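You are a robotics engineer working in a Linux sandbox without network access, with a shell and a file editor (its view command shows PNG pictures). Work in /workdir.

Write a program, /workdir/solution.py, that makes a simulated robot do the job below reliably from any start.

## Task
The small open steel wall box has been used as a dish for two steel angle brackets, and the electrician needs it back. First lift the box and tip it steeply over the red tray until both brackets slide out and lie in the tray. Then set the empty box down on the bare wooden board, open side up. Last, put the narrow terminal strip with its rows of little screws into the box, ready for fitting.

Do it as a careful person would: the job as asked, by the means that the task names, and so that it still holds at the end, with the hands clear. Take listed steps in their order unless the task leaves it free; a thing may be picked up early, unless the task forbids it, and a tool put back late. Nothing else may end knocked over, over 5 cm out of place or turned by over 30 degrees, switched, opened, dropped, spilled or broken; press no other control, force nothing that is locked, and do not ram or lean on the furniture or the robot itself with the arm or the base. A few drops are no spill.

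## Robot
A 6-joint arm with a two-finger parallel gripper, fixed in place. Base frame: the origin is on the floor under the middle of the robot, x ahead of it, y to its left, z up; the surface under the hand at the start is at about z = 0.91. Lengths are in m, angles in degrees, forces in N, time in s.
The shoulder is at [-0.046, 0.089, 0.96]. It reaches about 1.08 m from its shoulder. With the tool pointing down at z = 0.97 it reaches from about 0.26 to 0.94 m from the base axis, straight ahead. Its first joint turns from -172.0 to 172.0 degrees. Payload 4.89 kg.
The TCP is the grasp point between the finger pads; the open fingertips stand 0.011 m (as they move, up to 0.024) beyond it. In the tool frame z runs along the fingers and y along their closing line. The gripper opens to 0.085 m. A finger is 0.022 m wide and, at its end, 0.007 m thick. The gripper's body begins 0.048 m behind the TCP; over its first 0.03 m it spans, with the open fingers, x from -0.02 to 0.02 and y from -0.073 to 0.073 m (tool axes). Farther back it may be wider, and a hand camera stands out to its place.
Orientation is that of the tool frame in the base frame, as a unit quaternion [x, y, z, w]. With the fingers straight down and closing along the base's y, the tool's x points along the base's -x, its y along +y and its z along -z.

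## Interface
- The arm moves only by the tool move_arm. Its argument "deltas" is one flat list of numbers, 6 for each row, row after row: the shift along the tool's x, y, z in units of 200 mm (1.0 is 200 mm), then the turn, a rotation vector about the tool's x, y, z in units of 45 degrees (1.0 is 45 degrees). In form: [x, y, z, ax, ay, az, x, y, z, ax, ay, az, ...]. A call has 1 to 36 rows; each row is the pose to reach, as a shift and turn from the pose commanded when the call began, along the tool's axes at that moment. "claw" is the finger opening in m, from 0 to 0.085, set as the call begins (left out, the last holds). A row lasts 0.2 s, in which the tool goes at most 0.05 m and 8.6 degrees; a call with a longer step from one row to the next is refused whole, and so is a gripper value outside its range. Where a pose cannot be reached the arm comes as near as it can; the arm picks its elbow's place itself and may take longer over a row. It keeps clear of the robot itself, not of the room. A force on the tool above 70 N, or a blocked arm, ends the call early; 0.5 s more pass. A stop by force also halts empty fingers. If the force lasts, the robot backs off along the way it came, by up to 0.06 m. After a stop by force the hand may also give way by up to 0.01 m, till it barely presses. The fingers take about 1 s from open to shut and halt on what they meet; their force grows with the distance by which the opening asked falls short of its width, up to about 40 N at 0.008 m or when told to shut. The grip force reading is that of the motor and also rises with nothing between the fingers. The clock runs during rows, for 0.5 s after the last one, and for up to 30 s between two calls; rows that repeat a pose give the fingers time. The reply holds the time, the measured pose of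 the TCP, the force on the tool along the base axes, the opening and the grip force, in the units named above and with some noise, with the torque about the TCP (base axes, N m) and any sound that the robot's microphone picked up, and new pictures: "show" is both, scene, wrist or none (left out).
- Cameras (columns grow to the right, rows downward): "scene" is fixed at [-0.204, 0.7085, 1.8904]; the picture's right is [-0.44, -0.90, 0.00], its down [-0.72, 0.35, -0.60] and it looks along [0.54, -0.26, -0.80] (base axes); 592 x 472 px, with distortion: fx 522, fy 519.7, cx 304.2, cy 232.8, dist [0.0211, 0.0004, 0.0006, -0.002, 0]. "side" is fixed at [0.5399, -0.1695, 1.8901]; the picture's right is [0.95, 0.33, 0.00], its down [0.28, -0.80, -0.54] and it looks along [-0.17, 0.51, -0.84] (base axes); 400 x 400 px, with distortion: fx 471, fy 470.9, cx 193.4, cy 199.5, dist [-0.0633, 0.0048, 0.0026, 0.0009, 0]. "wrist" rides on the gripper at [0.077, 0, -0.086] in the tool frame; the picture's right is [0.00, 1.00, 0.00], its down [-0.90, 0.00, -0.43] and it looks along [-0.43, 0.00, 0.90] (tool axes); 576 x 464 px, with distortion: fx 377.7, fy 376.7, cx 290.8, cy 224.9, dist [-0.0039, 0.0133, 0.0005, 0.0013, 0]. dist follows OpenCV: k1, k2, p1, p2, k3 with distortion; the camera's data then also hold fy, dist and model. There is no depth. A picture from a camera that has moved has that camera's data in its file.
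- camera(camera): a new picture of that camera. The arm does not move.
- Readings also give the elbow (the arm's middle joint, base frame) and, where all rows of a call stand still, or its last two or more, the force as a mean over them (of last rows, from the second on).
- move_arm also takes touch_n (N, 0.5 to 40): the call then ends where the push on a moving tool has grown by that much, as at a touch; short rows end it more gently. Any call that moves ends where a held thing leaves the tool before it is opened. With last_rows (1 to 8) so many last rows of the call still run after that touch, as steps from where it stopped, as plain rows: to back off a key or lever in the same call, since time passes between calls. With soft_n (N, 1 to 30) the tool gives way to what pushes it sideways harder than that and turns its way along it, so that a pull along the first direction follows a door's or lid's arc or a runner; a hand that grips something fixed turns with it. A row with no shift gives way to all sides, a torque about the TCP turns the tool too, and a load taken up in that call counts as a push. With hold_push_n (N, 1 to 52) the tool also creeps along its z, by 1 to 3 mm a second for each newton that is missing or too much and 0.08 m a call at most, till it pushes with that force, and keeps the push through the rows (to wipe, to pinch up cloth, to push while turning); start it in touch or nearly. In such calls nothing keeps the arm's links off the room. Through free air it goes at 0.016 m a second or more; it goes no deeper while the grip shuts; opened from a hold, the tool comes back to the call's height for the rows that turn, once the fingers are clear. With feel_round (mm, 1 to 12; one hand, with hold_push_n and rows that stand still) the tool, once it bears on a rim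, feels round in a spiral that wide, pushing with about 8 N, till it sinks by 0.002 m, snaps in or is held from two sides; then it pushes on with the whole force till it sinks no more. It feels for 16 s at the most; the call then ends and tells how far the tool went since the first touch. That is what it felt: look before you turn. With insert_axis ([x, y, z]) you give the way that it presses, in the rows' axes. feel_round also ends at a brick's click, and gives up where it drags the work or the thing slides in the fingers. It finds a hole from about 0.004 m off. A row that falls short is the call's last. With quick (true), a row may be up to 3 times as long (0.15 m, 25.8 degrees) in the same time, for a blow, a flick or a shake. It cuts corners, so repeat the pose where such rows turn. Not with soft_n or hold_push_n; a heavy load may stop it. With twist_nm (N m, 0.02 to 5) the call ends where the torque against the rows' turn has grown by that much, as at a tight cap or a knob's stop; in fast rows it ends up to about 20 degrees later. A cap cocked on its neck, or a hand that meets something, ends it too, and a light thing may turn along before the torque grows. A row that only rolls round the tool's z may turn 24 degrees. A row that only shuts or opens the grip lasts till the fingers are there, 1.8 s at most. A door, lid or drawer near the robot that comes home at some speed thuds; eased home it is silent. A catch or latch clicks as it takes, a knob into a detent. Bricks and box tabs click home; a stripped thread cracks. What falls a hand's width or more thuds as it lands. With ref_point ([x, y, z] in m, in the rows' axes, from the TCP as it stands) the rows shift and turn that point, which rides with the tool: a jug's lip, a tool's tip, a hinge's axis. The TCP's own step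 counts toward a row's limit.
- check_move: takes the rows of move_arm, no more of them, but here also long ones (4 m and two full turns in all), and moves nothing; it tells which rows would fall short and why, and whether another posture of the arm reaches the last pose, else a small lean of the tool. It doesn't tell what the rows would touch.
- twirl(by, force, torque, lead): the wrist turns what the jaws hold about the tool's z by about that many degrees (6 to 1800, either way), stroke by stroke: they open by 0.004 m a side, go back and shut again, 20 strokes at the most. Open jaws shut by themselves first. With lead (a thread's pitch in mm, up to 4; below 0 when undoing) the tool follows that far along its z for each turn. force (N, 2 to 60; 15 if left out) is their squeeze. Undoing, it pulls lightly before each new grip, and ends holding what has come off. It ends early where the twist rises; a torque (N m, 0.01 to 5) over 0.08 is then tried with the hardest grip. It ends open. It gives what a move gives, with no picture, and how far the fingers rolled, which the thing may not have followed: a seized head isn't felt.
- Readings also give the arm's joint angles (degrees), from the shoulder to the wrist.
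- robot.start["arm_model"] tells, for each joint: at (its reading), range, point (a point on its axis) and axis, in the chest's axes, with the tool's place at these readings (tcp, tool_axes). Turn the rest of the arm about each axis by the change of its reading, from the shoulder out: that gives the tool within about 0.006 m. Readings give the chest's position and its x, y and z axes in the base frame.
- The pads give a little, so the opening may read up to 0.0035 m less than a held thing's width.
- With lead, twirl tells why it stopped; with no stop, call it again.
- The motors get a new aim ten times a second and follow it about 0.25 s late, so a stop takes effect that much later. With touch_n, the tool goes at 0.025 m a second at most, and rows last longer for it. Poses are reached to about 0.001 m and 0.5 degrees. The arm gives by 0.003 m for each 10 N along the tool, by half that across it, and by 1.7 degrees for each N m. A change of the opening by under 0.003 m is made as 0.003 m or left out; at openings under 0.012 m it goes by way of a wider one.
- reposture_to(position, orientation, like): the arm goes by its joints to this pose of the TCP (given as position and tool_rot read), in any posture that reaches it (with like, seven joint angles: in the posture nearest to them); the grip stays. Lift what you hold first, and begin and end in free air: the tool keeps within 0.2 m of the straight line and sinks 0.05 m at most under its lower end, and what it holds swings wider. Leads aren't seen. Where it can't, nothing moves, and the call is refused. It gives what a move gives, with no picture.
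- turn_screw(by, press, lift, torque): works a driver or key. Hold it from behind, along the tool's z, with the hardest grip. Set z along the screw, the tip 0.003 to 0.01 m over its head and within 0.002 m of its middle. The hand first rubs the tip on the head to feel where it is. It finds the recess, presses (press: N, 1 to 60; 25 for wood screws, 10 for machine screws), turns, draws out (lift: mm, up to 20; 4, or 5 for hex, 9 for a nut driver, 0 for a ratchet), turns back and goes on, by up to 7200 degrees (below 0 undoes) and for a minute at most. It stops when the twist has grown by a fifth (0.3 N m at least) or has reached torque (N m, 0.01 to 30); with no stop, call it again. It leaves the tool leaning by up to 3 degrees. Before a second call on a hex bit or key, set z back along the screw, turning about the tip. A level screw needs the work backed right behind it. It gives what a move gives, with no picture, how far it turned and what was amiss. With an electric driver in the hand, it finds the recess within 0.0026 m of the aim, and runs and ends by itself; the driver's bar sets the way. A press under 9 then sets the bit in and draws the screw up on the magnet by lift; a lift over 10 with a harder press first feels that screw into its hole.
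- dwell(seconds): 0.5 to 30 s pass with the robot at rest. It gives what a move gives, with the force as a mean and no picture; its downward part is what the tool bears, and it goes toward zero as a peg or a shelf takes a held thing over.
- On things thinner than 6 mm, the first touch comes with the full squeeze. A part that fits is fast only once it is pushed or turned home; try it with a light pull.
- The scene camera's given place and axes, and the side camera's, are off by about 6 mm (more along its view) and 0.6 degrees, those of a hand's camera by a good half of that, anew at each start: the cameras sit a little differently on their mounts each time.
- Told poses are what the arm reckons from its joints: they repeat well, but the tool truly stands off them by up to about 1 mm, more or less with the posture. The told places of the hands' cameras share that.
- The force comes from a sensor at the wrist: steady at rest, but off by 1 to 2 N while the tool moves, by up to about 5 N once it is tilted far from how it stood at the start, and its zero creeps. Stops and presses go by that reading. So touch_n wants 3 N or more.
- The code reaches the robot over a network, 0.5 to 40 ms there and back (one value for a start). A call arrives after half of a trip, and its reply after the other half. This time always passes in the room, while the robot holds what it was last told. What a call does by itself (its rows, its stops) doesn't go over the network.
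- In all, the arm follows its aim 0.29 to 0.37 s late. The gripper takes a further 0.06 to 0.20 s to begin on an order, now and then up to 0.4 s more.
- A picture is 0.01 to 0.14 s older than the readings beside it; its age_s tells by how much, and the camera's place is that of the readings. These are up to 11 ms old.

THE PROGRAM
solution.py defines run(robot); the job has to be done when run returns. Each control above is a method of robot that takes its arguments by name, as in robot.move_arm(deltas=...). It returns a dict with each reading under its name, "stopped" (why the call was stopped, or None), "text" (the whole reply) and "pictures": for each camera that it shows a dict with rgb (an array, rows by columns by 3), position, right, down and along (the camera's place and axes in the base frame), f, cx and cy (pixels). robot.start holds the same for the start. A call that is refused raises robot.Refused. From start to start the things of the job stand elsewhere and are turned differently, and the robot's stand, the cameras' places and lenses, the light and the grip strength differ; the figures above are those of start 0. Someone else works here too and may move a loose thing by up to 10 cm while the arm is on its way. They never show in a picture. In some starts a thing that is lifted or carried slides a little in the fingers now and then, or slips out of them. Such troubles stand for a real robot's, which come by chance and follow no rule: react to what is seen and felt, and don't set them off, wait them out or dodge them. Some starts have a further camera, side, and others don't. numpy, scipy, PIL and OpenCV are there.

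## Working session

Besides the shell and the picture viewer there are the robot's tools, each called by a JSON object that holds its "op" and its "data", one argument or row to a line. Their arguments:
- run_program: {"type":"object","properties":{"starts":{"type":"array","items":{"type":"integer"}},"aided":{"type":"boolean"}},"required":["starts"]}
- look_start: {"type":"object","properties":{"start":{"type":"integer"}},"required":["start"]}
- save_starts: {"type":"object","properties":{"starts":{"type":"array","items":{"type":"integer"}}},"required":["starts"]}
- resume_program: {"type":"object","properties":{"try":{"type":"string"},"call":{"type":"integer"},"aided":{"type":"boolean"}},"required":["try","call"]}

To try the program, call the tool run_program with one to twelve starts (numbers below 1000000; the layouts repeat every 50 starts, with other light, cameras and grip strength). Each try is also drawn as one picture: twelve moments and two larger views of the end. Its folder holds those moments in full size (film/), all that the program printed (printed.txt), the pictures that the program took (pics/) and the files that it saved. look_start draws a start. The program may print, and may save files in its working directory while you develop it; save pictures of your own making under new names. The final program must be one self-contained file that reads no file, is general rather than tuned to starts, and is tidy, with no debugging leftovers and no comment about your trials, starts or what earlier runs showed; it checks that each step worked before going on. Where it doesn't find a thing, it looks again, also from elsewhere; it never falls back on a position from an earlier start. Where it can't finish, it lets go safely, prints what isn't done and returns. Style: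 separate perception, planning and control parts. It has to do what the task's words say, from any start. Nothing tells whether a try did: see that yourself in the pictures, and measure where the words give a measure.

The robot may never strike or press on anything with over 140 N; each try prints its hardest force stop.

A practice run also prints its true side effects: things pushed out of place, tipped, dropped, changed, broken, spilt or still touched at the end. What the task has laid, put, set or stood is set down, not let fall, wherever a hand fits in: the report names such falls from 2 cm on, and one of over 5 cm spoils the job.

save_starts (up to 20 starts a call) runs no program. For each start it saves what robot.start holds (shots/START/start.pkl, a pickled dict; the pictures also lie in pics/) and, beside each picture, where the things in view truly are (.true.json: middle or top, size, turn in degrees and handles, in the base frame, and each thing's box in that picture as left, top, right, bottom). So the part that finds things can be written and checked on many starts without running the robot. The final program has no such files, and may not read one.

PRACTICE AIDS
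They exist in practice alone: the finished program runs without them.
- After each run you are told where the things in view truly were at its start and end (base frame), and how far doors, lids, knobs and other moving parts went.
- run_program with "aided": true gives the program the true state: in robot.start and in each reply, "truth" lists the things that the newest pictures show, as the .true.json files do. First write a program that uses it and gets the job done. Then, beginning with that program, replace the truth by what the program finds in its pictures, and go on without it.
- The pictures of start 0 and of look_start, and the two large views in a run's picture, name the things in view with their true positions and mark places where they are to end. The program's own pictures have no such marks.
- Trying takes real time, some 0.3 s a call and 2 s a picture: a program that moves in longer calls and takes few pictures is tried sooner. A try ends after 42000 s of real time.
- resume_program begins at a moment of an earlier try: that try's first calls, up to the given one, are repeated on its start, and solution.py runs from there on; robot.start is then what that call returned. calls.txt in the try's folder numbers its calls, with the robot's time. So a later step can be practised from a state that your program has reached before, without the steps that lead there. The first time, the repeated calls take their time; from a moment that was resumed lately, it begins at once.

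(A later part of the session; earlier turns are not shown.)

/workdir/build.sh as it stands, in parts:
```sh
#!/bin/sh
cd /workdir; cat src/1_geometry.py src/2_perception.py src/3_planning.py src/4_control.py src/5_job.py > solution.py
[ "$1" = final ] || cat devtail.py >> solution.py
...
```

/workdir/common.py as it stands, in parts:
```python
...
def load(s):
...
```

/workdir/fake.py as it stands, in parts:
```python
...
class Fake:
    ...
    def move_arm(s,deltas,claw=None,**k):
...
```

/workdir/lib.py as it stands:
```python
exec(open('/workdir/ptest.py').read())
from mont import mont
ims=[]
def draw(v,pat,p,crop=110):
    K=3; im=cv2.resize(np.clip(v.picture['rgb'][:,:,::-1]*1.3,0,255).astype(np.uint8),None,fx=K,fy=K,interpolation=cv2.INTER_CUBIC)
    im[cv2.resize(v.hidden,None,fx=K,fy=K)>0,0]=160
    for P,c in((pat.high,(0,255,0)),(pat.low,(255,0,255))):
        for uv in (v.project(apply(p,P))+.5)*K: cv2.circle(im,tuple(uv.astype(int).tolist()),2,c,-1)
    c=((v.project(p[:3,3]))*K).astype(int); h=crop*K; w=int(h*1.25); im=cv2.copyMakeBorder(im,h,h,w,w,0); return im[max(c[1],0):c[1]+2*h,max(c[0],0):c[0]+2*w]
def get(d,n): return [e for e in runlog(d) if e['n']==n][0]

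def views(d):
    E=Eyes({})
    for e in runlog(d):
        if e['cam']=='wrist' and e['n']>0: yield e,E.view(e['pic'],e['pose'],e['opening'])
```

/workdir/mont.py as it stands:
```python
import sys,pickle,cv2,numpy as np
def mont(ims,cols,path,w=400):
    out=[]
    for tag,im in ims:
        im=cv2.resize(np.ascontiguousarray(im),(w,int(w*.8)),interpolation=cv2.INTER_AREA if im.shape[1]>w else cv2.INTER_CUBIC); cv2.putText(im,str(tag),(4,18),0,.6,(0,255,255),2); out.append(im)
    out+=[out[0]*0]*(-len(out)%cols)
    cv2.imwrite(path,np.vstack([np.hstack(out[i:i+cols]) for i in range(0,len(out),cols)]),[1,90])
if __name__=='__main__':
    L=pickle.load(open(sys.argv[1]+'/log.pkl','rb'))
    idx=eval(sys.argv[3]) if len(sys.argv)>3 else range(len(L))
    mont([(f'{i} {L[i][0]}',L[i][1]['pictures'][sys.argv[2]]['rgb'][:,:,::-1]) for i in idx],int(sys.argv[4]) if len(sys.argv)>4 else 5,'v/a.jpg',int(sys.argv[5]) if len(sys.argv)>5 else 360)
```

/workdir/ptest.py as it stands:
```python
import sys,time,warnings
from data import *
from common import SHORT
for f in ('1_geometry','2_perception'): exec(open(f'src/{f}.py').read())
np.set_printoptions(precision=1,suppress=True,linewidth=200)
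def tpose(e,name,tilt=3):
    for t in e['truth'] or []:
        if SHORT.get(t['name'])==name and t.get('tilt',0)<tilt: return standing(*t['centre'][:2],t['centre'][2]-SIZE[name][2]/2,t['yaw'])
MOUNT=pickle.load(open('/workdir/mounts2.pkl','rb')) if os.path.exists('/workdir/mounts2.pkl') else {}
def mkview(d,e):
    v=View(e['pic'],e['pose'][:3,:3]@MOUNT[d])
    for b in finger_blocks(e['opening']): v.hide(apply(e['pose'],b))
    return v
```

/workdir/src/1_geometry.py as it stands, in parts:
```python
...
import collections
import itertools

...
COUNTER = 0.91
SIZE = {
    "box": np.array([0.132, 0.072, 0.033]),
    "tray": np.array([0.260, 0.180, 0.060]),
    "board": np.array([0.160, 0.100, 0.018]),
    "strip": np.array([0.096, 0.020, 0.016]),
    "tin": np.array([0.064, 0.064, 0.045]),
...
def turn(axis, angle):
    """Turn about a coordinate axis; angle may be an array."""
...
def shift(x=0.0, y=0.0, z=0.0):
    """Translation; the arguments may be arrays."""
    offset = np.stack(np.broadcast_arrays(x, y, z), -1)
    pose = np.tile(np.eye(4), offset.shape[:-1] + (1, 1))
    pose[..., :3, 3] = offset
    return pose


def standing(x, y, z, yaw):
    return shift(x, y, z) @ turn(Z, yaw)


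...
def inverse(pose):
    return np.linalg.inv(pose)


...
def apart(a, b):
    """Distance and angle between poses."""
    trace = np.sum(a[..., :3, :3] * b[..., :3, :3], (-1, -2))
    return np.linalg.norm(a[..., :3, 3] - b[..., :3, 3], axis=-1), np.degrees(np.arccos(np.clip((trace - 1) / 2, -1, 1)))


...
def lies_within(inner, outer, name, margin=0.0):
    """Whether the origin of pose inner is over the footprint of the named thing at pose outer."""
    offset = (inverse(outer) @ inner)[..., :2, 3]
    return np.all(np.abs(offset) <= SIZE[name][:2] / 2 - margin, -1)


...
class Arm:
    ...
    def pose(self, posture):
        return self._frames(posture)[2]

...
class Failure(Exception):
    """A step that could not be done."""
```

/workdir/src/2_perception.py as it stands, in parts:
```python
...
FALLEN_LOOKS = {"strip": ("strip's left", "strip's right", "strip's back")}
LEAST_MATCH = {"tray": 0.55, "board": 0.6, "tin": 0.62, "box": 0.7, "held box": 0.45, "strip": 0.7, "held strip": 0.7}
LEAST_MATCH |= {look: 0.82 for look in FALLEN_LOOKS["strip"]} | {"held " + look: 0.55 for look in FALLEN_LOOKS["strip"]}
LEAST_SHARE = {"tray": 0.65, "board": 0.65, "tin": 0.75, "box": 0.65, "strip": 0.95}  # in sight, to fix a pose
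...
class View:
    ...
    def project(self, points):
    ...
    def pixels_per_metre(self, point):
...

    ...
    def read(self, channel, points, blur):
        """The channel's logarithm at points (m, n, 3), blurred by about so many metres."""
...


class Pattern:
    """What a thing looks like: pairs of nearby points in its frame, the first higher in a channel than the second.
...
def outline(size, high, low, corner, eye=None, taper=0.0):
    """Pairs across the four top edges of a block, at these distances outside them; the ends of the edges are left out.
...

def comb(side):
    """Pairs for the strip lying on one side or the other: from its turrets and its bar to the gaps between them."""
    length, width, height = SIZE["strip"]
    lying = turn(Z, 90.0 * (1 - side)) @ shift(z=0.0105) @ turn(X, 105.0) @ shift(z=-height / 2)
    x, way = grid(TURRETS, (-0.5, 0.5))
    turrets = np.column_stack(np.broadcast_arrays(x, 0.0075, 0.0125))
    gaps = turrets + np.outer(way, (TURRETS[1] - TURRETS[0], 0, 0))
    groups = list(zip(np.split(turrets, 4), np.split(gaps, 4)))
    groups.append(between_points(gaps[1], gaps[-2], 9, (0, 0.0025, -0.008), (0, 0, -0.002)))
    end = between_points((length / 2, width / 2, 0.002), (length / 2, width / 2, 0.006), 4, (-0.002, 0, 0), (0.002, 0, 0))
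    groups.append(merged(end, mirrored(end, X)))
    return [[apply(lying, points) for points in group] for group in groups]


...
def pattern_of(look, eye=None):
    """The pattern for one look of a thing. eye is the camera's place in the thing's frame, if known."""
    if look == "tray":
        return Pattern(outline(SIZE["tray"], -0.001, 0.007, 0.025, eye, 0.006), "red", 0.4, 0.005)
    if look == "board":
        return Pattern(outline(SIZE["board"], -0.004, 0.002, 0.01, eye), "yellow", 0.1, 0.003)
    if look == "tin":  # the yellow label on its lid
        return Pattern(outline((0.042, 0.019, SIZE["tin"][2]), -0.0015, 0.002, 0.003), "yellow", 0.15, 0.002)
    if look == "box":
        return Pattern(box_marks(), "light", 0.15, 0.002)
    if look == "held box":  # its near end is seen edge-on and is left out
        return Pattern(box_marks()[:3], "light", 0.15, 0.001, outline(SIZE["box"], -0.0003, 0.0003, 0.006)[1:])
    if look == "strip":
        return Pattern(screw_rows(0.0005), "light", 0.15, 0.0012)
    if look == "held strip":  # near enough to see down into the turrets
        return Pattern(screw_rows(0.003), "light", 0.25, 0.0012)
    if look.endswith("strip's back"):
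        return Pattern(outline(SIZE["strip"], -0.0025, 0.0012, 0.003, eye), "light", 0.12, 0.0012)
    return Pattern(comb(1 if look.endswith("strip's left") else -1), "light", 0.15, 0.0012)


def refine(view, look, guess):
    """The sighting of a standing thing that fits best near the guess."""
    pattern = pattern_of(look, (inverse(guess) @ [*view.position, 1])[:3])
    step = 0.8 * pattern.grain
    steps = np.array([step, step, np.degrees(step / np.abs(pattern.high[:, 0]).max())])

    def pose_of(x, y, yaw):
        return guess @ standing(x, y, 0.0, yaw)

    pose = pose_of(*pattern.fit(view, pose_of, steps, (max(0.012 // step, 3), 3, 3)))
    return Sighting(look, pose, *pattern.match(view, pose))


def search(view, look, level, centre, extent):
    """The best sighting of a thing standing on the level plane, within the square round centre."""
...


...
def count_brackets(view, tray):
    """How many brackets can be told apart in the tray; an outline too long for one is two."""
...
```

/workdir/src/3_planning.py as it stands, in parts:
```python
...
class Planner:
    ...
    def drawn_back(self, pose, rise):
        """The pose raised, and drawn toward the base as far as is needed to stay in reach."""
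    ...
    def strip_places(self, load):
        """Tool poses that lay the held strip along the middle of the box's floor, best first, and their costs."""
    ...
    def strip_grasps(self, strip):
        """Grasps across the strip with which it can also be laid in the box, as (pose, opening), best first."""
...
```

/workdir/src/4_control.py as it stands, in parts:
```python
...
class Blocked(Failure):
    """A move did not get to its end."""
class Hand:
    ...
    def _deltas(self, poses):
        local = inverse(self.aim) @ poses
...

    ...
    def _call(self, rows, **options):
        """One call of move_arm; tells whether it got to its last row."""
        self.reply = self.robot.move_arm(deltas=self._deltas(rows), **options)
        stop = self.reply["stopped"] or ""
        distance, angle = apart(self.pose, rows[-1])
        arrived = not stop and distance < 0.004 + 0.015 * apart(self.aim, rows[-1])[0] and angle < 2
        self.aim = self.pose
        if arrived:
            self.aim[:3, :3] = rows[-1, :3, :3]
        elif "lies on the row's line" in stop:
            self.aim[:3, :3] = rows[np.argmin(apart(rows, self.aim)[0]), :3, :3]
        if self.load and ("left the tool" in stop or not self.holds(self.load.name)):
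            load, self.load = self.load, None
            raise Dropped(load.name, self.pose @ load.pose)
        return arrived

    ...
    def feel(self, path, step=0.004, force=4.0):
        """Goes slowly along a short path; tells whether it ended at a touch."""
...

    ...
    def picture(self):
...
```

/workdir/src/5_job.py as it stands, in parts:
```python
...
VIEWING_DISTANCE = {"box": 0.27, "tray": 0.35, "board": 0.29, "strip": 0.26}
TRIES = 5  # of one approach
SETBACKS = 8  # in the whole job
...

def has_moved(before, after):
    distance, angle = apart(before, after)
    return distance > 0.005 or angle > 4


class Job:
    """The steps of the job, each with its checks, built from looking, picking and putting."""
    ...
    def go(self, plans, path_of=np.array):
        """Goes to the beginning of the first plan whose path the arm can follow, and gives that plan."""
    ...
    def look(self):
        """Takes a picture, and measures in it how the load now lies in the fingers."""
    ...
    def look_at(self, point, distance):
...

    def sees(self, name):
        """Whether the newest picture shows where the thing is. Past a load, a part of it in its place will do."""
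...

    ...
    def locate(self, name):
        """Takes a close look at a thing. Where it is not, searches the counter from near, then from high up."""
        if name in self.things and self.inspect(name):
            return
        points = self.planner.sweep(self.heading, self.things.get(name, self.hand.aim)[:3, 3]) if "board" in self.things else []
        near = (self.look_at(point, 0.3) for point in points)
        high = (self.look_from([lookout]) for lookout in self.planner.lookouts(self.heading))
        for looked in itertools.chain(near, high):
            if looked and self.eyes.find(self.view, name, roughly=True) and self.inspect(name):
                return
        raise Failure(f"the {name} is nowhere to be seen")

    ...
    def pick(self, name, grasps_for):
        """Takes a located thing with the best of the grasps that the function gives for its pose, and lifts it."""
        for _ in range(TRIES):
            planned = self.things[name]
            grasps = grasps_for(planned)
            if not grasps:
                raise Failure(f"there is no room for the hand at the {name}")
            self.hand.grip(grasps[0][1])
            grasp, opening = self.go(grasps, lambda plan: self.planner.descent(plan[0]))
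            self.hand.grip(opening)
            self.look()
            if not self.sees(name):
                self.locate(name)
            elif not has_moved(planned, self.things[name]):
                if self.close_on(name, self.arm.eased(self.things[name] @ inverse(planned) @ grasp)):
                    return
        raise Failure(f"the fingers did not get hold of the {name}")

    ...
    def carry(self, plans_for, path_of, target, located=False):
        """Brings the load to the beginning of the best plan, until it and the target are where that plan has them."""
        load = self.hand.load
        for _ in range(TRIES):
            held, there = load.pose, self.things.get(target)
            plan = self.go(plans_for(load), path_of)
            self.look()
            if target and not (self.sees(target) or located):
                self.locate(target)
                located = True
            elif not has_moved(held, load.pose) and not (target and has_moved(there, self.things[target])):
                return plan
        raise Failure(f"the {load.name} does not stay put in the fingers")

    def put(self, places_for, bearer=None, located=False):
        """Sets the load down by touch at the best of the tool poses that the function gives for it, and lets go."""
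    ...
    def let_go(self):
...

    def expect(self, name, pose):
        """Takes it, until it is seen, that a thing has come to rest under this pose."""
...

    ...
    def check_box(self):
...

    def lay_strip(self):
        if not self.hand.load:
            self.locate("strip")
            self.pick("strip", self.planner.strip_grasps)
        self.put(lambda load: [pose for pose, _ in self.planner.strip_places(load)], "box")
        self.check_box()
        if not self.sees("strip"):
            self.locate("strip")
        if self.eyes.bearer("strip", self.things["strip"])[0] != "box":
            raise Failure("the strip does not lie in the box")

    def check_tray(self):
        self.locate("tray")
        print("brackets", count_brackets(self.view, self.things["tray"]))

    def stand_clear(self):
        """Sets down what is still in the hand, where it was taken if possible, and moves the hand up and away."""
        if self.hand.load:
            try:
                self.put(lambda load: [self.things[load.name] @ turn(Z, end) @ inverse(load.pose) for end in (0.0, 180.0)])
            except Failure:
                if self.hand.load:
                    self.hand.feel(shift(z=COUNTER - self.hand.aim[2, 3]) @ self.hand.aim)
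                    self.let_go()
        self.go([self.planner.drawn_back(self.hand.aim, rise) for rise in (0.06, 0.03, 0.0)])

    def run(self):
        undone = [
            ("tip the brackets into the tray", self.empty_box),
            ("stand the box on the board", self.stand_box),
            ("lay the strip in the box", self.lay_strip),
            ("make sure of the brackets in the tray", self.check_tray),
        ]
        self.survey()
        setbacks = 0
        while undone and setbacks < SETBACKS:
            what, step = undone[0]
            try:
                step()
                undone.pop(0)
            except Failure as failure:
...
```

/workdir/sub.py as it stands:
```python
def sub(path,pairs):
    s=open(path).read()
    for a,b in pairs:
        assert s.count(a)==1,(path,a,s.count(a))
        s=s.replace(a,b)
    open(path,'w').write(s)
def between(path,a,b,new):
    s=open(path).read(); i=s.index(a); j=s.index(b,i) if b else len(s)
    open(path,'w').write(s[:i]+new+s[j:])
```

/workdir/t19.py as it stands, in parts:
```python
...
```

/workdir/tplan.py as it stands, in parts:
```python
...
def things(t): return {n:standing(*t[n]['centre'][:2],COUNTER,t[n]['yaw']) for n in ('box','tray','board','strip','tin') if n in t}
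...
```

```bash
cd /workdir; python - <<'E'
from sub import *
between('src/2_perception.py','''    if look.endswith("strip's back")''','''

def refine''','''    if look == "strip's back":
        return Pattern(outline(SIZE["strip"], -0.0025, 0.0012, 0.003, eye), "light", 0.12, 0.0012)
    if look == "held strip's back":  # the hand's shadow leaves it lighter or darker than what is behind it
        return Pattern([], "light", 0.12, 0.001, outline(SIZE["strip"], -0.0012, 0.0008, 0.003))
    side = 1 if look.endswith("strip's left") else -1
    if look.startswith("held"):
        return Pattern([], "light", 0.15, 0.0012, comb(side, 90.0))
    return Pattern(comb(side, 105.0), "light", 0.15, 0.0012)
''')
sub('src/2_perception.py',[('''def comb(side):
    """Pairs for the strip lying on one side or the other: from its turrets and its bar to the gaps between them."""''','''def comb(side, roll):
    """Pairs for the strip rolled onto one side or the other: from its turrets and its bar to the gaps between them."""'''),("turn(X, 105.0) @ shift(z=-height / 2)","turn(X, roll) @ shift(z=-height / 2)"),
('''LEAST_MATCH |= {look: 0.82 for look in FALLEN_LOOKS["strip"]} | {"held " + look: 0.55 for look in FALLEN_LOOKS["strip"]}''','''LEAST_MATCH |= {held + look: 0.83 for held in ("", "held ") for look in FALLEN_LOOKS["strip"]}''')])
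sub('src/5_job.py',[('''def has_moved(before, after):
    distance, angle = apart(before, after)
    return distance > 0.005 or angle > 4
''','''class Lost(Failure):
    """A thing is not found anywhere."""


def has_moved(before, after, slack=1.0):
    distance, angle = apart(before, after)
    return distance > 0.005 * slack or angle > 4 * slack
'''),
('''raise Failure(f"the {name} is nowhere''','''raise Lost(f"the {name} is nowhere'''),
('''        for _ in range(TRIES):
            held, there = load.pose''','''        for slack in np.linspace(1, 3, TRIES):
            held, there = load.pose'''),
("not has_moved(held, load.pose) and","not has_moved(held, load.pose, slack) and"),
])
between('src/5_job.py','    def lay_strip(self):',None,'''    def lay_strip(self):
        if not self.hand.load:
            self.locate("strip")
            if self.strip_is_in() and not self.planner.strip_grasps(self.things["strip"]):
                return
            self.pick("strip", self.planner.strip_grasps)
        self.put(lambda load: [pose for pose, _ in self.planner.strip_places(load)], "box")
        self.check_box()
        if not self.sees("strip"):
            self.locate("strip")
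        if not self.strip_is_in():
            raise Failure("the strip does not lie in the box")

    def strip_is_in(self):
        ends = self.things["strip"] @ shift(np.array([-0.5, 0.5]) * SIZE["strip"][0])
        return lies_within(ends, self.things["box"], "box").all()

    def check_tray(self):
        """Looks for both brackets in the tray, from several distances if one hides the other."""
        self.locate("tray")
        most = count_brackets(self.view, self.things["tray"])
        for farther in (0.8, 1.3):
            if most < 2 and self.look_at(self.things["tray"][:3, 3], farther * VIEWING_DISTANCE["tray"]) and self.sees("tray"):
                most = max(most, count_brackets(self.view, self.things["tray"]))
        if most == 0:
            raise Lost("no bracket is to be seen in the tray")
        if most == 1:
            print("The tray shows one heap of steel; the two brackets could not be told apart in it.")

    def stand_clear(self):
        """Sets down what is still in the hand, where it was taken if possible, and moves the hand up and away."""
        if self.hand.load:
            with contextlib.suppress(Failure):
                self.put(lambda load: [self.things[load.name] @ turn(Z, end) @ inverse(load.pose) for end in (0.0, 180.0)])
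        if self.hand.load:
            with contextlib.suppress(Dropped):
                self.hand.feel(shift(z=COUNTER - self.hand.aim[2, 3]) @ self.hand.aim)
                self.let_go()
        with contextlib.suppress(Failure):
            self.go([self.planner.drawn_back(self.hand.aim, rise) for rise in (0.06, 0.03, 0.0)])

    def run(self):
        undone = [
            ("find the things", self.survey),
            ("tip the brackets into the tray", self.empty_box),
            ("stand the box on the board", self.stand_box),
            ("lay the strip in the box", self.lay_strip),
            ("make sure of the brackets in the tray", self.check_tray),
        ]
        setbacks = 0
        while undone and setbacks < SETBACKS:
            what, step = undone[0]
            try:
                step()
                undone.pop(0)
            except Failure as failure:
                print(f"Setback while trying to {what}: {failure}.")
                setbacks += SETBACKS // 2 if isinstance(failure, Lost) else 1
                if isinstance(failure, Dropped):
                    self.expect(failure.name, failure.pose)
                    self.eyes.fallen.add(failure.name)
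        if undone:
            print("Not done:", "; ".join(what for what, _ in undone))
            self.stand_clear()


def run(robot):
    Job(robot).run()
''')
sub('src/1_geometry.py',[("import itertools","import contextlib\nimport itertools")])
sub('src/4_control.py',[('''        self.reply = self.robot.move_arm(deltas=self._deltas(rows), **options)
''','''        try:
            self.reply = self.robot.move_arm(deltas=self._deltas(rows), **options)
        except self.robot.Refused as refusal:
            raise Blocked(f"a move was refused ({refusal})") from refusal
''')])
E
./build.sh; python t19.py | tail -4
```

```text
47 0.58/0.80 (-15,5,15)    0.55/0.78 (-1,11,15)    0.99/0.86 (-0,-5,2)     0.83/0.75 (-1,7,6)     
47 0.48/0.90 (-5,-3,4)     0.55/0.78 (-1,11,15)    0.99/0.86 (-0,-5,2)     0.83/0.75 (-1,7,6)     
50 0.48/1.00 (0,-11,8)     0.72/0.68 (-19,9,11)    0.89/0.84 (0,1,7)       0.73/0.75 (-7,-11,1)   
50 0.48/1.00 (0,-10,7)     0.55/1.00 (8,-4,1)      0.75/1.00 (6,-20,7)     0.80/1.00 (4,-17,11)   
```

{"op": "run_program", "data": {
  "starts": [153,163,7,11,12,19,20,27]
}}

```text
start 153: the program ran to its end; ended at 175 s after 93 calls; force stops 0; side effects: none; picture: runs/019_start153/film.png
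truly, at the start (base frame, m): double back box middle [0.483, 0.479, 0.926], turned 45.0 degrees; odds tray middle [0.291, 0.678, 0.94], turned 28.0 degrees; angle bracket middle [0.462, 0.457, 0.934], turned 45.0 degrees; angle bracket middle [0.504, 0.5, 0.934], turned 45.0 degrees; bare skirting sample middle [0.799, 0.737, 0.919], turned 130.0 degrees; terminal strip middle [0.675, 0.524, 0.918], turned -159.0 degrees
truly, at the end (base frame, m): double back box middle [0.783, 0.724, 0.944], turned 95.0 degrees; odds tray middle [0.289, 0.675, 0.94], turned 28.0 degrees; angle bracket middle [0.259, 0.647, 0.935], turned 2.0 degrees; angle bracket middle [0.304, 0.651, 0.934], turned 65.0 degrees; bare skirting sample middle [0.799, 0.737, 0.919], turned 130.0 degrees; terminal strip middle [0.782, 0.617, 0.92], turned 13.0 degrees; tin of flux middle [0.716, 0.443, 0.932], turned 45.0 degrees; far top drawer middle [0.497, 0.615, 0.759], slid to 0.0 (shut 0.0, open 0.42)
truly, parts that move: far top drawer slides from 0 (shut) to 420 (open) mm: 0 at the start, 0 to 0 on the way, 0 at the end; oven mode dial turns from 0 (shut) to 270 (open) degrees: 0 at the start, 0 to 0 on the way, 0 at the end; far middle drawer slides from 0 (shut) to 420 (open) mm: 0 at the start, 0 to 0 on the way, 0 at the end
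Setback while trying to lay the strip in the box: the strip slipped out of the fingers.
Setback while trying to lay the strip in the box: the strip slipped out of the fingers.
Setback while trying to lay the strip in the box: there is no clear way for the arm.
Setback while trying to lay the strip in the box: there is no clear way for the arm.
Setback while trying to lay the strip in the box: there is no clear way for the arm.
Setback while trying to lay the strip in the box: there is no clear way for the arm.
Setback while trying to lay the strip in the box: there is no clear way for the arm.
Setback while trying to lay the strip in the box: there is no clear way for the arm.
Not done: lay the strip in the box; make sure of the brackets in the tray

start 163: the program ran to its end; ended at 182 s after 103 calls; force stops 0; side effects: none; picture: runs/019_start163/film.png
truly, at the start (base frame, m): double back box middle [0.475, 0.629, 0.926], turned 45.0 degrees; odds tray middle [0.339, 0.726, 0.94], turned 55.0 degrees; angle bracket middle [0.453, 0.607, 0.934], turned 45.0 degrees; angle bracket middle [0.496, 0.65, 0.934], turned 45.0 degrees; bare skirting sample middle [0.695, 0.848, 0.919], turned 92.0 degrees; terminal strip middle [0.735, 0.5, 0.918], turned -115.0 degrees
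truly, at the end (base frame, m): double back box middle [0.694, 0.842, 0.944], turned 88.0 degrees; odds tray middle [0.338, 0.725, 0.94], turned 55.0 degrees; angle bracket middle [0.237, 0.675, 0.934], turned 152.0 degrees; angle bracket middle [0.318, 0.63, 0.934], turned 47.0 degrees; bare skirting sample middle [0.695, 0.848, 0.919], turned 92.0 degrees; terminal strip middle [0.693, 0.835, 0.94], turned -93.0 degrees

start 7: the program ran to its end; ended at 176 s after 107 calls; force stops 0; side effects: none; picture: runs/019_start7/film.png
truly, at the start (base frame, m): double back box middle [0.486, 0.546, 0.926], turned 45.0 degrees; odds tray middle [0.226, 0.769, 0.94], turned 30.0 degrees; angle bracket middle [0.465, 0.525, 0.934], turned 45.0 degrees; angle bracket middle [0.507, 0.568, 0.934], turned 45.0 degrees; bare skirting sample middle [0.68, 0.749, 0.919], turned -130.0 degrees; terminal strip middle [0.623, 0.595, 0.918], turned 59.0 degrees
truly, at the end (base frame, m): double back box middle [0.681, 0.745, 0.944], turned 52.0 degrees; odds tray middle [0.227, 0.768, 0.94], turned 30.0 degrees; angle bracket middle [0.209, 0.689, 0.934], turned -24.0 degrees; angle bracket middle [0.214, 0.761, 0.915], turned 73.0 degrees; bare skirting sample middle [0.68, 0.749, 0.919], turned -130.0 degrees; terminal strip middle [0.682, 0.745, 0.942], turned 52.0 degrees
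truly, parts that move: far top drawer slides from 0 (shut) to 420 (open) mm: 0 at the start, 0 to 0 on the way, 0 at the end; far middle drawer slides from 0 (shut) to 420 (open) mm: 0 at the start, 0 to 0 on the way, 0 at the end
Setback while trying to lay the strip in the box: the strip slipped out of the fingers.

start 11: the program ran to its end; ended at 140 s after 93 calls; force stops 0; side effects: none; picture: runs/019_start11/film.png
truly, at the start (base frame, m): double back box middle [0.356, -0.323, 0.926], turned -45.0 degrees; odds tray middle [0.69, -0.266, 0.94], turned -112.0 degrees; angle bracket middle [0.335, -0.302, 0.934], turned -45.0 degrees; angle bracket middle [0.377, -0.344, 0.934], turned -45.0 degrees; bare skirting sample middle [0.591, -0.626, 0.919], turned -42.0 degrees; terminal strip middle [0.266, -0.406, 0.918], turned -64.0 degrees
truly, at the end (base frame, m): double back box middle [0.592, -0.626, 0.944], turned -41.0 degrees; odds tray middle [0.687, -0.265, 0.94], turned -112.0 degrees; angle bracket middle [0.603, -0.32, 0.934], turned -90.0 degrees; angle bracket middle [0.693, -0.292, 0.934], turned -11.0 degrees; bare skirting sample middle [0.591, -0.626, 0.919], turned -42.0 degrees; terminal strip middle [0.591, -0.626, 0.94], turned -41.0 degrees; far top drawer middle [0.509, -0.32, 0.759], slid to 0.0 (shut 0.0, open 0.42)
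truly, parts that move: far top drawer slides from 0 (shut) to 420 (open) mm: 0 at the start, 0 to 0 on the way, 0 at the end; oven mode dial turns from 0 (shut) to 270 (open) degrees: 0 at the start, 0 to 0 on the way, 0 at the end; far middle drawer slides from 0 (shut) to 420 (open) mm: 0 at the start, 0 to 0 on the way, 0 at the end

start 12: the program ran to its end; ended at 827 s after 339 calls; force stops 0; side effects: none; picture: runs/019_start12/film.png
truly, at the start (base frame, m): double back box middle [0.524, 0.508, 0.926], turned 45.0 degrees; odds tray middle [0.343, 0.777, 0.94], turned -24.0 degrees; angle bracket middle [0.503, 0.487, 0.934], turned 45.0 degrees; angle bracket middle [0.545, 0.53, 0.934], turned 45.0 degrees; bare skirting sample middle [0.705, 0.787, 0.919], turned -92.0 degrees; terminal strip middle [0.592, 0.36, 0.918], turned 151.0 degrees
truly, at the end (base frame, m): double back box middle [0.705, 0.79, 0.944], turned 89.0 degrees; odds tray middle [0.345, 0.776, 0.94], turned -23.0 degrees; angle bracket middle [0.399, 0.688, 0.934], turned 145.0 degrees; angle bracket middle [0.364, 0.741, 0.915], turned 138.0 degrees; bare skirting sample middle [0.705, 0.787, 0.919], turned -92.0 degrees; terminal strip middle [0.682, 0.67, 0.93], turned 106.0 degrees
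truly, parts that move: far middle drawer slides from 0 (shut) to 420 (open) mm: 0 at the start, 0 to 0 on the way, 0 at the end; oven mode dial turns from 0 (shut) to 270 (open) degrees: 0 at the start, 0 to 0 on the way, 0 at the end; oven temperature dial turns from 0 (shut) to 260 (open) degrees: 0 at the start, 0 to 0 on the way, 0 at the end; far top drawer slides from 0 (shut) to 420 (open) mm: 0 at the start, 0 to 0 on the way, 0 at the end
Setback while trying to lay the strip in the box: the strip slipped out of the fingers.
Setback while trying to lay the strip in the box: the strip slipped out of the fingers.
Setback while trying to lay the strip in the box: the strip slipped out of the fingers.
Setback while trying to lay the strip in the box: the strip is nowhere to be seen.
Setback while trying to lay the strip in the box: the strip is nowhere to be seen.
Not done: lay the strip in the box; make sure of the brackets in the tray

start 19: the program ran to its end; ended at 202 s after 121 calls; force stops 0; side effects: none; picture: runs/019_start19/film.png
truly, at the start (base frame, m): double back box middle [0.435, 0.598, 0.926], turned 45.0 degrees; odds tray middle [0.398, 0.892, 0.94], turned -27.0 degrees; angle bracket middle [0.414, 0.576, 0.934], turned 45.0 degrees; angle bracket middle [0.456, 0.619, 0.934], turned 45.0 degrees; bare skirting sample middle [0.813, 0.642, 0.919], turned -126.0 degrees; terminal strip middle [0.55, 0.518, 0.918], turned -47.0 degrees
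truly, at the end (base frame, m): double back box middle [0.81, 0.642, 0.944], turned 55.0 degrees; odds tray middle [0.397, 0.89, 0.94], turned -27.0 degrees; angle bracket middle [0.324, 0.932, 0.934], turned 22.0 degrees; angle bracket middle [0.376, 0.852, 0.934], turned 22.0 degrees; bare skirting sample middle [0.813, 0.642, 0.919], turned -125.0 degrees; terminal strip middle [0.81, 0.641, 0.94], turned -125.0 degrees; far top drawer middle [0.497, 0.686, 0.759], slid to 0.0 (shut 0.0, open 0.42); tin of flux middle [0.668, 0.562, 0.932], turned 45.0 degrees
truly, parts that move: far top drawer slides from 0 (shut) to 420 (open) mm: 0 at the start, 0 to 0 on the way, 0 at the end; far middle drawer slides from 0 (shut) to 420 (open) mm: 0 at the start, 0 to 0 on the way, 0 at the end
Setback while trying to tip the brackets into the tray: the box slipped out of the fingers.
Setback while trying to tip the brackets into the tray: the box slipped out of the fingers.

start 20: the program ran to its end; ended at 140 s after 77 calls; force stops 0; side effects: none; picture: runs/019_start20/film.png
truly, at the start (base frame, m): double back box middle [0.518, -0.232, 0.926], turned -45.0 degrees; odds tray middle [0.716, -0.091, 0.94], turned 82.0 degrees; angle bracket middle [0.496, -0.211, 0.934], turned -45.0 degrees; angle bracket middle [0.539, -0.253, 0.934], turned -45.0 degrees; bare skirting sample middle [0.733, -0.509, 0.919], turned -101.0 degrees; terminal strip middle [0.389, -0.252, 0.918], turned 104.0 degrees
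truly, at the end (base frame, m): double back box middle [0.726, -0.502, 0.944], turned -83.0 degrees; odds tray middle [0.712, -0.088, 0.94], turned 83.0 degrees; angle bracket middle [0.754, -0.029, 0.915], turned 100.0 degrees; angle bracket middle [0.674, -0.076, 0.934], turned -38.0 degrees; bare skirting sample middle [0.733, -0.509, 0.919], turned -101.0 degrees; terminal strip middle [0.726, -0.503, 0.94], turned 97.0 degrees
truly, parts that move: far top drawer slides from 0 (shut) to 420 (open) mm: 0 at the start, 0 to 0 on the way, 0 at the end; far middle drawer slides from 0 (shut) to 420 (open) mm: 0 at the start, 0 to 0 on the way, 0 at the end; oven mode dial turns from 0 (shut) to 270 (open) degrees: 0 at the start, 0 to 0 on the way, 0 at the end

start 27: the program ran to its end; ended at 130 s after 74 calls; force stops 0; side effects: none; picture: runs/019_start27/film.png
truly, at the start (base frame, m): double back box middle [0.39, 0.643, 0.926], turned 45.0 degrees; odds tray middle [0.306, 0.859, 0.94], turned 69.0 degrees; angle bracket middle [0.369, 0.621, 0.934], turned 45.0 degrees; angle bracket middle [0.411, 0.664, 0.934], turned 45.0 degrees; bare skirting sample middle [0.755, 0.679, 0.919], turned 31.0 degrees; terminal strip middle [0.287, 0.598, 0.918], turned 121.0 degrees
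truly, at the end (base frame, m): double back box middle [0.753, 0.678, 0.944], turned 26.0 degrees; odds tray middle [0.306, 0.858, 0.94], turned 69.0 degrees; angle bracket middle [0.339, 0.822, 0.934], turned -156.0 degrees; angle bracket middle [0.242, 0.827, 0.915], turned 66.0 degrees; bare skirting sample middle [0.755, 0.679, 0.919], turned 31.0 degrees; terminal strip middle [0.754, 0.677, 0.94], turned -154.0 degrees; far top drawer middle [0.497, 0.686, 0.759], slid to 0.0 (shut 0.0, open 0.42)
truly, parts that move: far top drawer slides from 0 (shut) to 420 (open) mm: 0 at the start, 0 to 0 on the way, 0 at the end; far middle drawer slides from 0 (shut) to 420 (open) mm: 0 at the start, 0 to 0 on the way, 0 at the end
```

```bash
cd /workdir; for s in 153 12 7; do echo == $s; sed -n '/lay_strip/,$p' runs/019_start$s/trace.txt | grep -v "picture$" | sed 's/lay_strip\///; s/cpu=[0-9]* //; s/ F=\[[^]]*\]//; s/locate\/inspect\/look_at/insp/' | cut -c1-130 | head -62 | grep -v "insp.* t=" ; done
```

```text
== 153
     find strip [0.6753 0.5237 0.91  ] yaw 21.3 tilt 0.0
#50 pick t=84.1 p=[0.6256, 0.4818, 1.0532] op=0.0444 {'claw': 0.044}  
#52 pick/go t=90.6 p=[0.6444, 0.5004, 1.0178] op=0.0444   
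#53 pick/go t=97.1 p=[0.6577, 0.5166, 0.9865] op=0.0444   
     find strip [0.6753 0.5241 0.91  ] yaw 21.2 tilt 0.0
#55 pick/close_on t=100.4 p=[0.6576, 0.5168, 0.9366] op=0.0444 {'touch_n': 4.0}  
     in_hand strip [1.0, -0.3, -0.2, 2.8]
#57 pick/close_on t=103.3 p=[0.6576, 0.5167, 0.9366] op=0.02 {'claw': 0.0}  
#58 pick/close_on t=105.0 p=[0.6578, 0.5173, 1.0068] op=0.02   
#60 put/carry/go t=106.6 p=[0.6654, 0.5313, 1.0581] op=0.0  stopped in row 6: the held thing left the tool; the commande 
     find strip [0.6808 0.5227 0.91  ] yaw 1.4 tilt 0.0
#65 pick t=118.9 p=[0.6218, 0.5178, 1.0528] op=0.0444 {'claw': 0.044}  
#67 pick/go t=120.6 p=[0.6625, 0.5225, 0.9873] op=0.0444   
     find strip [0.6811 0.5229 0.91  ] yaw 1.5 tilt 0.0
#69 pick/close_on t=124.0 p=[0.6625, 0.5225, 0.9367] op=0.0444 {'touch_n': 4.0}  
     in_hand strip [1.5, -0.2, -0.9, 3.8]
#71 pick/close_on t=127.4 p=[0.6625, 0.5225, 0.9368] op=0.02 {'claw': 0.0}  
#72 pick/close_on t=128.8 p=[0.6625, 0.5224, 1.0063] op=0.0  stopped in row 5: the held thing left the tool; the commande 
     find strip [0.6828 0.5478 0.91  ] yaw 3.1 tilt 0.0
#77 pick t=141.2 p=[0.6215, 0.5012, 1.0536] op=0.0444 {'claw': 0.044}  
#79 pick/go t=142.8 p=[0.6637, 0.5467, 0.9867] op=0.0444   
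     find strip [0.6838 0.5478 0.91  ] yaw 2.9 tilt 0.0
#81 pick/close_on t=146.2 p=[0.6656, 0.5473, 0.9367] op=0.044 {'touch_n': 4.0}  
     in_hand strip [-0.9, -0.2, -1.1, 1.5]
#83 pick/close_on t=149.7 p=[0.6656, 0.5473, 0.9367] op=0.02 {'claw': 0.0}  
#84 pick/close_on t=151.3 p=[0.6653, 0.5463, 1.0064] op=0.02   
#86 put/carry/go t=157.6 p=[0.713, 0.6297, 1.0683] op=0.02   
#87 put/carry/go t=163.9 p=[0.7772, 0.6991, 1.0077] op=0.02   
     in_hand strip [-0.8, -0.8, -6.9, 19.4]
     find box no
     confirm box True
#90 stand_clear/put/carry/go t=171.8 p=[0.7204, 0.6291, 1.0395] op=0.02   
#91 stand_clear/put/carry/go t=173.6 p=[0.7105, 0.6133, 1.0404] op=0.0  stopped in row 5: the held thing left the tool; the comman
#93 stand_clear/go t=174.9 p=[0.7106, 0.6129, 1.1002] op=0.0   
== 12
     find strip [0.5918 0.3602 0.91  ] yaw 151.1 tilt 0.0
#59 pick t=95.0 p=[0.5384, 0.3264, 1.0527] op=0.0444 {'claw': 0.044}  
#61 pick/go t=100.2 p=[0.5996, 0.3562, 0.9878] op=0.0444   
     find strip no
     find strip [0.6561 0.4069 0.91  ] yaw 152.4 tilt 0.0
#67 pick t=113.5 p=[0.5388, 0.3244, 1.0522] op=0.044 {'claw': 0.044}  
#69 pick/go t=118.6 p=[0.6637, 0.4025, 0.9873] op=0.044   
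     find strip [0.6564 0.405  0.91  ] yaw 152.6 tilt 0.0
#71 pick/close_on t=121.9 p=[0.6649, 0.4009, 0.9361] op=0.044 {'touch_n': 4.0}  
     in_hand strip [0.7, -0.3, -0.3, 2.8]
#73 pick/close_on t=124.7 p=[0.6649, 0.4009, 0.9364] op=0.02 {'claw': 0.0}  
#74 pick/close_on t=126.2 p=[0.6639, 0.4011, 1.007] op=0.0  stopped in row 5: the held thing left the tool; the commande 
     find strip [0.67   0.4346 0.91  ] yaw 167.2 tilt 0.0
#79 pick t=142.1 p=[0.6032, 0.3696, 1.053] op=0.0444 {'claw': 0.044}  
#81 pick/go t=148.3 p=[0.639, 0.3964, 1.0089] op=0.0444   
#82 pick/go t=154.4 p=[0.6622, 0.4363, 0.9867] op=0.0444   
     find strip [0.6704 0.4343 0.91  ] yaw 167.2 tilt 0.0
#84 pick/close_on t=157.8 p=[0.6619, 0.4363, 0.9366] op=0.0444 {'touch_n': 4.0}  
     in_hand strip [0.7, -0.4, -1.0, 2.1]
#86 pick/close_on t=161.2 p=[0.6619, 0.4363, 0.9367] op=0.02 {'claw': 0.0}  
#87 pick/close_on t=162.6 p=[0.6619, 0.4363, 0.9982] op=0.0  stopped in row 5: the held thing left the tool; the commande 
     find strip [0.6706 0.4358 0.91  ] yaw -13.0 tilt 0.0
#92 pick t=171.0 p=[0.6094, 0.4173, 1.0533] op=0.0444 {'claw': 0.044}  
#94 pick/go t=172.9 p=[0.6619, 0.4382, 0.9867] op=0.0444   
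     find strip [0.6707 0.4352 0.91  ] yaw -12.9 tilt 0.0
#96 pick/close_on t=176.3 p=[0.6623, 0.4371, 0.9365] op=0.0444 {'touch_n': 4.0}  
     in_hand strip [0.7, -0.1, -1.0, 1.7]
#98 pick/close_on t=179.6 p=[0.6624, 0.4372, 0.9369] op=0.02 {'claw': 0.0}  
#99 pick/close_on t=181.3 p=[0.6622, 0.4368, 1.0063] op=0.02   
#101 put/carry/go t=186.2 p=[0.6899, 0.5747, 1.0697] op=0.0  stopped in row 22: the held thing left the tool; the command 
     find strip no
     find strip rough no
     find strip no
     find strip rough no
     find strip no
     find strip rough no
#113 locate/look_at/go t=234.9 p=[0.6369, 0.5919, 1.078] op=0.0848   
     find strip rough no
#116 locate/look_at/go t=243.0 p=[0.5071, 0.4681, 1.0775] op=0.0848   
     find strip rough no
#119 locate/look_at/go t=251.6 p=[0.7919, 0.3843, 1.0775] op=0.0848   
     find strip rough no
#122 locate/look_at/go t=259.9 p=[0.6283, 0.3069, 1.0778] op=0.0848   
     find strip rough no
#125 locate/look_at/go t=269.7 p=[0.3398, 0.5837, 1.0783] op=0.0848   
     find strip rough no
#128 locate/look_at/go t=277.6 p=[0.4265, 0.7402, 1.0776] op=0.0848   
     find strip rough no
#131 locate/look_at/go t=287.0 p=[0.4037, 0.3565, 1.0925] op=0.0848   
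     find strip rough [0.5887 0.2311 0.91  ] yaw 135.4 tilt 0.0
== 7
     find strip [0.6235 0.5943 0.91  ] yaw 58.5 tilt 0.0
#53 pick t=84.7 p=[0.5794, 0.549, 1.0526] op=0.044 {'claw': 0.044}  
#55 pick/go t=86.0 p=[0.6214, 0.5903, 0.9883] op=0.044   
     find strip [0.6222 0.5951 0.91  ] yaw 58.5 tilt 0.0
#57 pick/close_on t=89.2 p=[0.6206, 0.5918, 0.9378] op=0.044 {'touch_n': 4.0}  
     in_hand strip None
#59 pick/close_on t=91.3 p=[0.62, 0.5906, 0.9877] op=0.044   
#61 pick/go t=92.9 p=[0.6196, 0.5921, 0.9872] op=0.044   
     find strip no
     find strip [0.5293 0.612  0.91  ] yaw 60.1 tilt 0.0
#67 pick t=102.7 p=[0.5789, 0.5481, 1.0541] op=0.0447 {'claw': 0.044}  
#69 pick/go t=104.1 p=[0.5269, 0.6086, 0.9875] op=0.0447   
     find strip [0.5289 0.6119 0.91  ] yaw 60.2 tilt 0.0
#71 pick/close_on t=107.4 p=[0.5271, 0.6084, 0.9378] op=0.0447 {'touch_n': 4.0}  
     in_hand strip [-0.2, -0.3, -0.5, 0.3]
#73 pick/close_on t=110.3 p=[0.5271, 0.6084, 0.9379] op=0.02 {'claw': 0.0}  
#74 pick/close_on t=111.8 p=[0.5271, 0.6083, 1.0083] op=0.02   
#76 put/carry/go t=113.9 p=[0.6585, 0.7225, 1.0338] op=0.0  stopped in row 8: the held thing left the tool; the commande 
     find strip no
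     find strip rough [0.5491 0.6361 0.91  ] yaw 11.5 tilt 0.0
     find strip [0.547  0.6349 0.91  ] yaw 12.0 tilt 0.0
#84 pick t=134.6 p=[0.4564, 0.5156, 1.1027] op=0.0445 {'claw': 0.044}  
#86 pick/go t=140.5 p=[0.5367, 0.6219, 0.988] op=0.0445   
     find strip [0.548  0.6363 0.91  ] yaw 10.7 tilt 0.0
#88 pick/close_on t=144.1 p=[0.5474, 0.6367, 0.9385] op=0.0445 {'touch_n': 4.0}  
     in_hand strip [-1.6, 1.5, -5.1, 5.3]
#90 pick/close_on t=147.5 p=[0.5474, 0.6366, 0.9385] op=0.016 {'claw': 0.0}  
#91 pick/close_on t=149.0 p=[0.5341, 0.617, 1.0076] op=0.016   
#93 put/carry/go t=154.9 p=[0.6821, 0.745, 1.0106] op=0.016   
     in_hand strip [1.3, 1.5, -6.3, 2.0]
     find box no
     confirm box True
#96 put/carry/go t=158.4 p=[0.6824, 0.7451, 1.016] op=0.016   
     in_hand strip [0.5, 2.2, -0.0, 0.0]
     find box no
     confirm box True
#98 put t=164.9 p=[0.6826, 0.745, 0.9623] op=0.016 {'touch_n': 4.0} stopped in row 20: the force on the tool changed by as much  
#99 put/let_go t=166.3 p=[0.6826, 0.745, 0.9623] op=0.024 {'claw': 0.024}  
#100 put t=167.9 p=[0.6818, 0.7441, 1.0152] op=0.024   
     find box [0.6826 0.7447 0.928 ] yaw 51.4 tilt 0.0
     find strip [0.685  0.7436 0.931 ] yaw 51.2 tilt 0.0
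     find tray [0.2275 0.7672 0.91  ] yaw 29.6 tilt 0.0
```

```bash
cd /workdir; python - <<'E'
import glob,re
for d in sorted(glob.glob('runs/01[1-49]_*')):
    try: T=open(d+'/trace.txt').read().split('\n')
    except Exception: continue
    ev=[]; t0=None; t=0; tag=''
    for l in T:
        m=re.search(r't=([\d.]+)',l) if l.startswith('#') else None
        if l.startswith('#'): tag=l.split()[1]
        if m: t=float(m[1])
        if "'claw': 0.0}" in l: t0=t; ev.append('|'+('B' if 'op=0.07' in l else 'S'))
        if 'left the' in l: ev.append(f'OUT@{t-t0:.0f}')
        m=re.search(r'in_hand (\w+) \[(.*)\]',l)
        if m and 'close_on' not in tag:
            v=[float(x) for x in m[2].split(',')]
            if max(map(abs,v[:3]))>4.5 or v[3]>6: ev.append(f'({v[0]:.0f},{v[2]:.0f},{v[3]:.0f}d)@{t-t0:.0f}')
    if len(ev)>2: print(d[5:],' '.join(ev))
E
sed -n '/#86 /,/#90 /p' runs/019_start153/trace.txt | cut -c1-150
```

```text
013_start150 |B (4,-7,7d)@30 (-5,-11,12d)@34 |S (-0,-7,1d)@7
013_start151 |B (3,-5,4d)@27 |S
013_start154 |B (-2,-6,7d)@6 (2,-9,6d)@45 |S
013_start155 |B (-5,-3,2d)@6 (1,-5,5d)@37 (-5,1,0d)@39 |S
013_start156 |B (14,2,5d)@31 |S (1,-5,1d)@7
013_start158 |B (7,-1,1d)@26 |S
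014_start153 |B (13,-8,4d)@27 (-2,-7,8d)@35 |S OUT@9
014_start157 |B (16,0,2d)@28 |S
014_start161 |B |B (-6,-1,1d)@7 |S
014_start162 |B (7,-0,2d)@27 (1,-5,5d)@34 (-2,-6,7d)@37 |S
014_start167 |B (6,-3,3d)@30 |S
019_start11 |B |B (6,-1,2d)@27 (6,-1,0d)@30 (-3,-5,6d)@34 |S
019_start12 |B |S OUT@2 |S OUT@1 |S OUT@7
019_start153 |B (-0,-5,5d)@31 |S OUT@3 |S OUT@1 |S (-1,-7,19d)@14 OUT@24
019_start163 |B |B |S
019_start19 |B OUT@1 |B OUT@2 |B (10,2,2d)@27 |S
019_start20 |B (8,2,3d)@27 (-0,-5,5d)@32 |S
019_start27 |B (-2,-8,8d)@30 |S (1,-6,0d)@6
019_start7 |B (0,-7,7d)@37 |S OUT@4 |S (1,-6,2d)@7
#86 lay_strip/put/carry/go t=157.6 cpu=24 p=[0.713, 0.6297, 1.0683] op=0.02 F=[0.0, 1.0, -1.3]   
#87 lay_strip/put/carry/go t=163.9 cpu=24 p=[0.7772, 0.6991, 1.0077] op=0.02 F=[-0.9, 2.5, -1.1]   
#88 lay_strip/put/carry picture
     in_hand strip [-0.8, -0.8, -6.9, 19.4]
     find box no
     confirm box True
#90 stand_clear/put/carry/go t=171.8 cpu=26 p=[0.7204, 0.6291, 1.0395] op=0.02 F=[0.1, 1.4, -0.8]   
```

```bash
cd /workdir; cat > t16.py <<'E'
exec(open('lib.py').read())
d='runs/019_start12'; S=standing(0.682,0.67,.93,106)
for e,v in views(d):
    c=(v.project(S[:3,3])).astype(int)
    if 102<e['n']<200 and 60<c[0]<520 and 50<c[1]<400 and not v.hidden[c[1],c[0]] and len(ims)<6:
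        h=int(v.pixels_per_metre(S[:3,3])*.075); w=int(h*1.25); im=cv2.copyMakeBorder(v.picture['rgb'][:,:,::-1],h,h,w,w,0)
        ims.append((e['n'],im[max(c[1],0):c[1]+2*h,max(c[0],0):c[0]+2*w]))
        print(e['n'],[f"{s.match:.2f}/{s.share:.2f} {np.linalg.norm(s.pose[:2,3]-S[:2,3])*1000:.0f}mm" for s in (search(v,lk,.91,S[:3,3],.1) for lk in ('strip',)+FALLEN_LOOKS['strip'])])
mont(ims,3,'v/a.jpg',400)
E
python t16.py
```

```text
105 ['0.24/1.00 15mm', '0.31/1.00 18mm', '0.36/1.00 14mm', '0.58/1.00 4mm']
108 ['0.30/1.00 7mm', '0.39/1.00 6mm', '0.37/1.00 18mm', '0.10/1.00 90mm']
111 ['0.27/0.80 43mm', '0.33/1.00 11mm', '0.30/1.00 39mm', '0.58/1.00 12mm']
114 ['0.34/1.00 4mm', '0.52/1.00 2mm', '0.57/1.00 16mm', '0.54/1.00 4mm']
```

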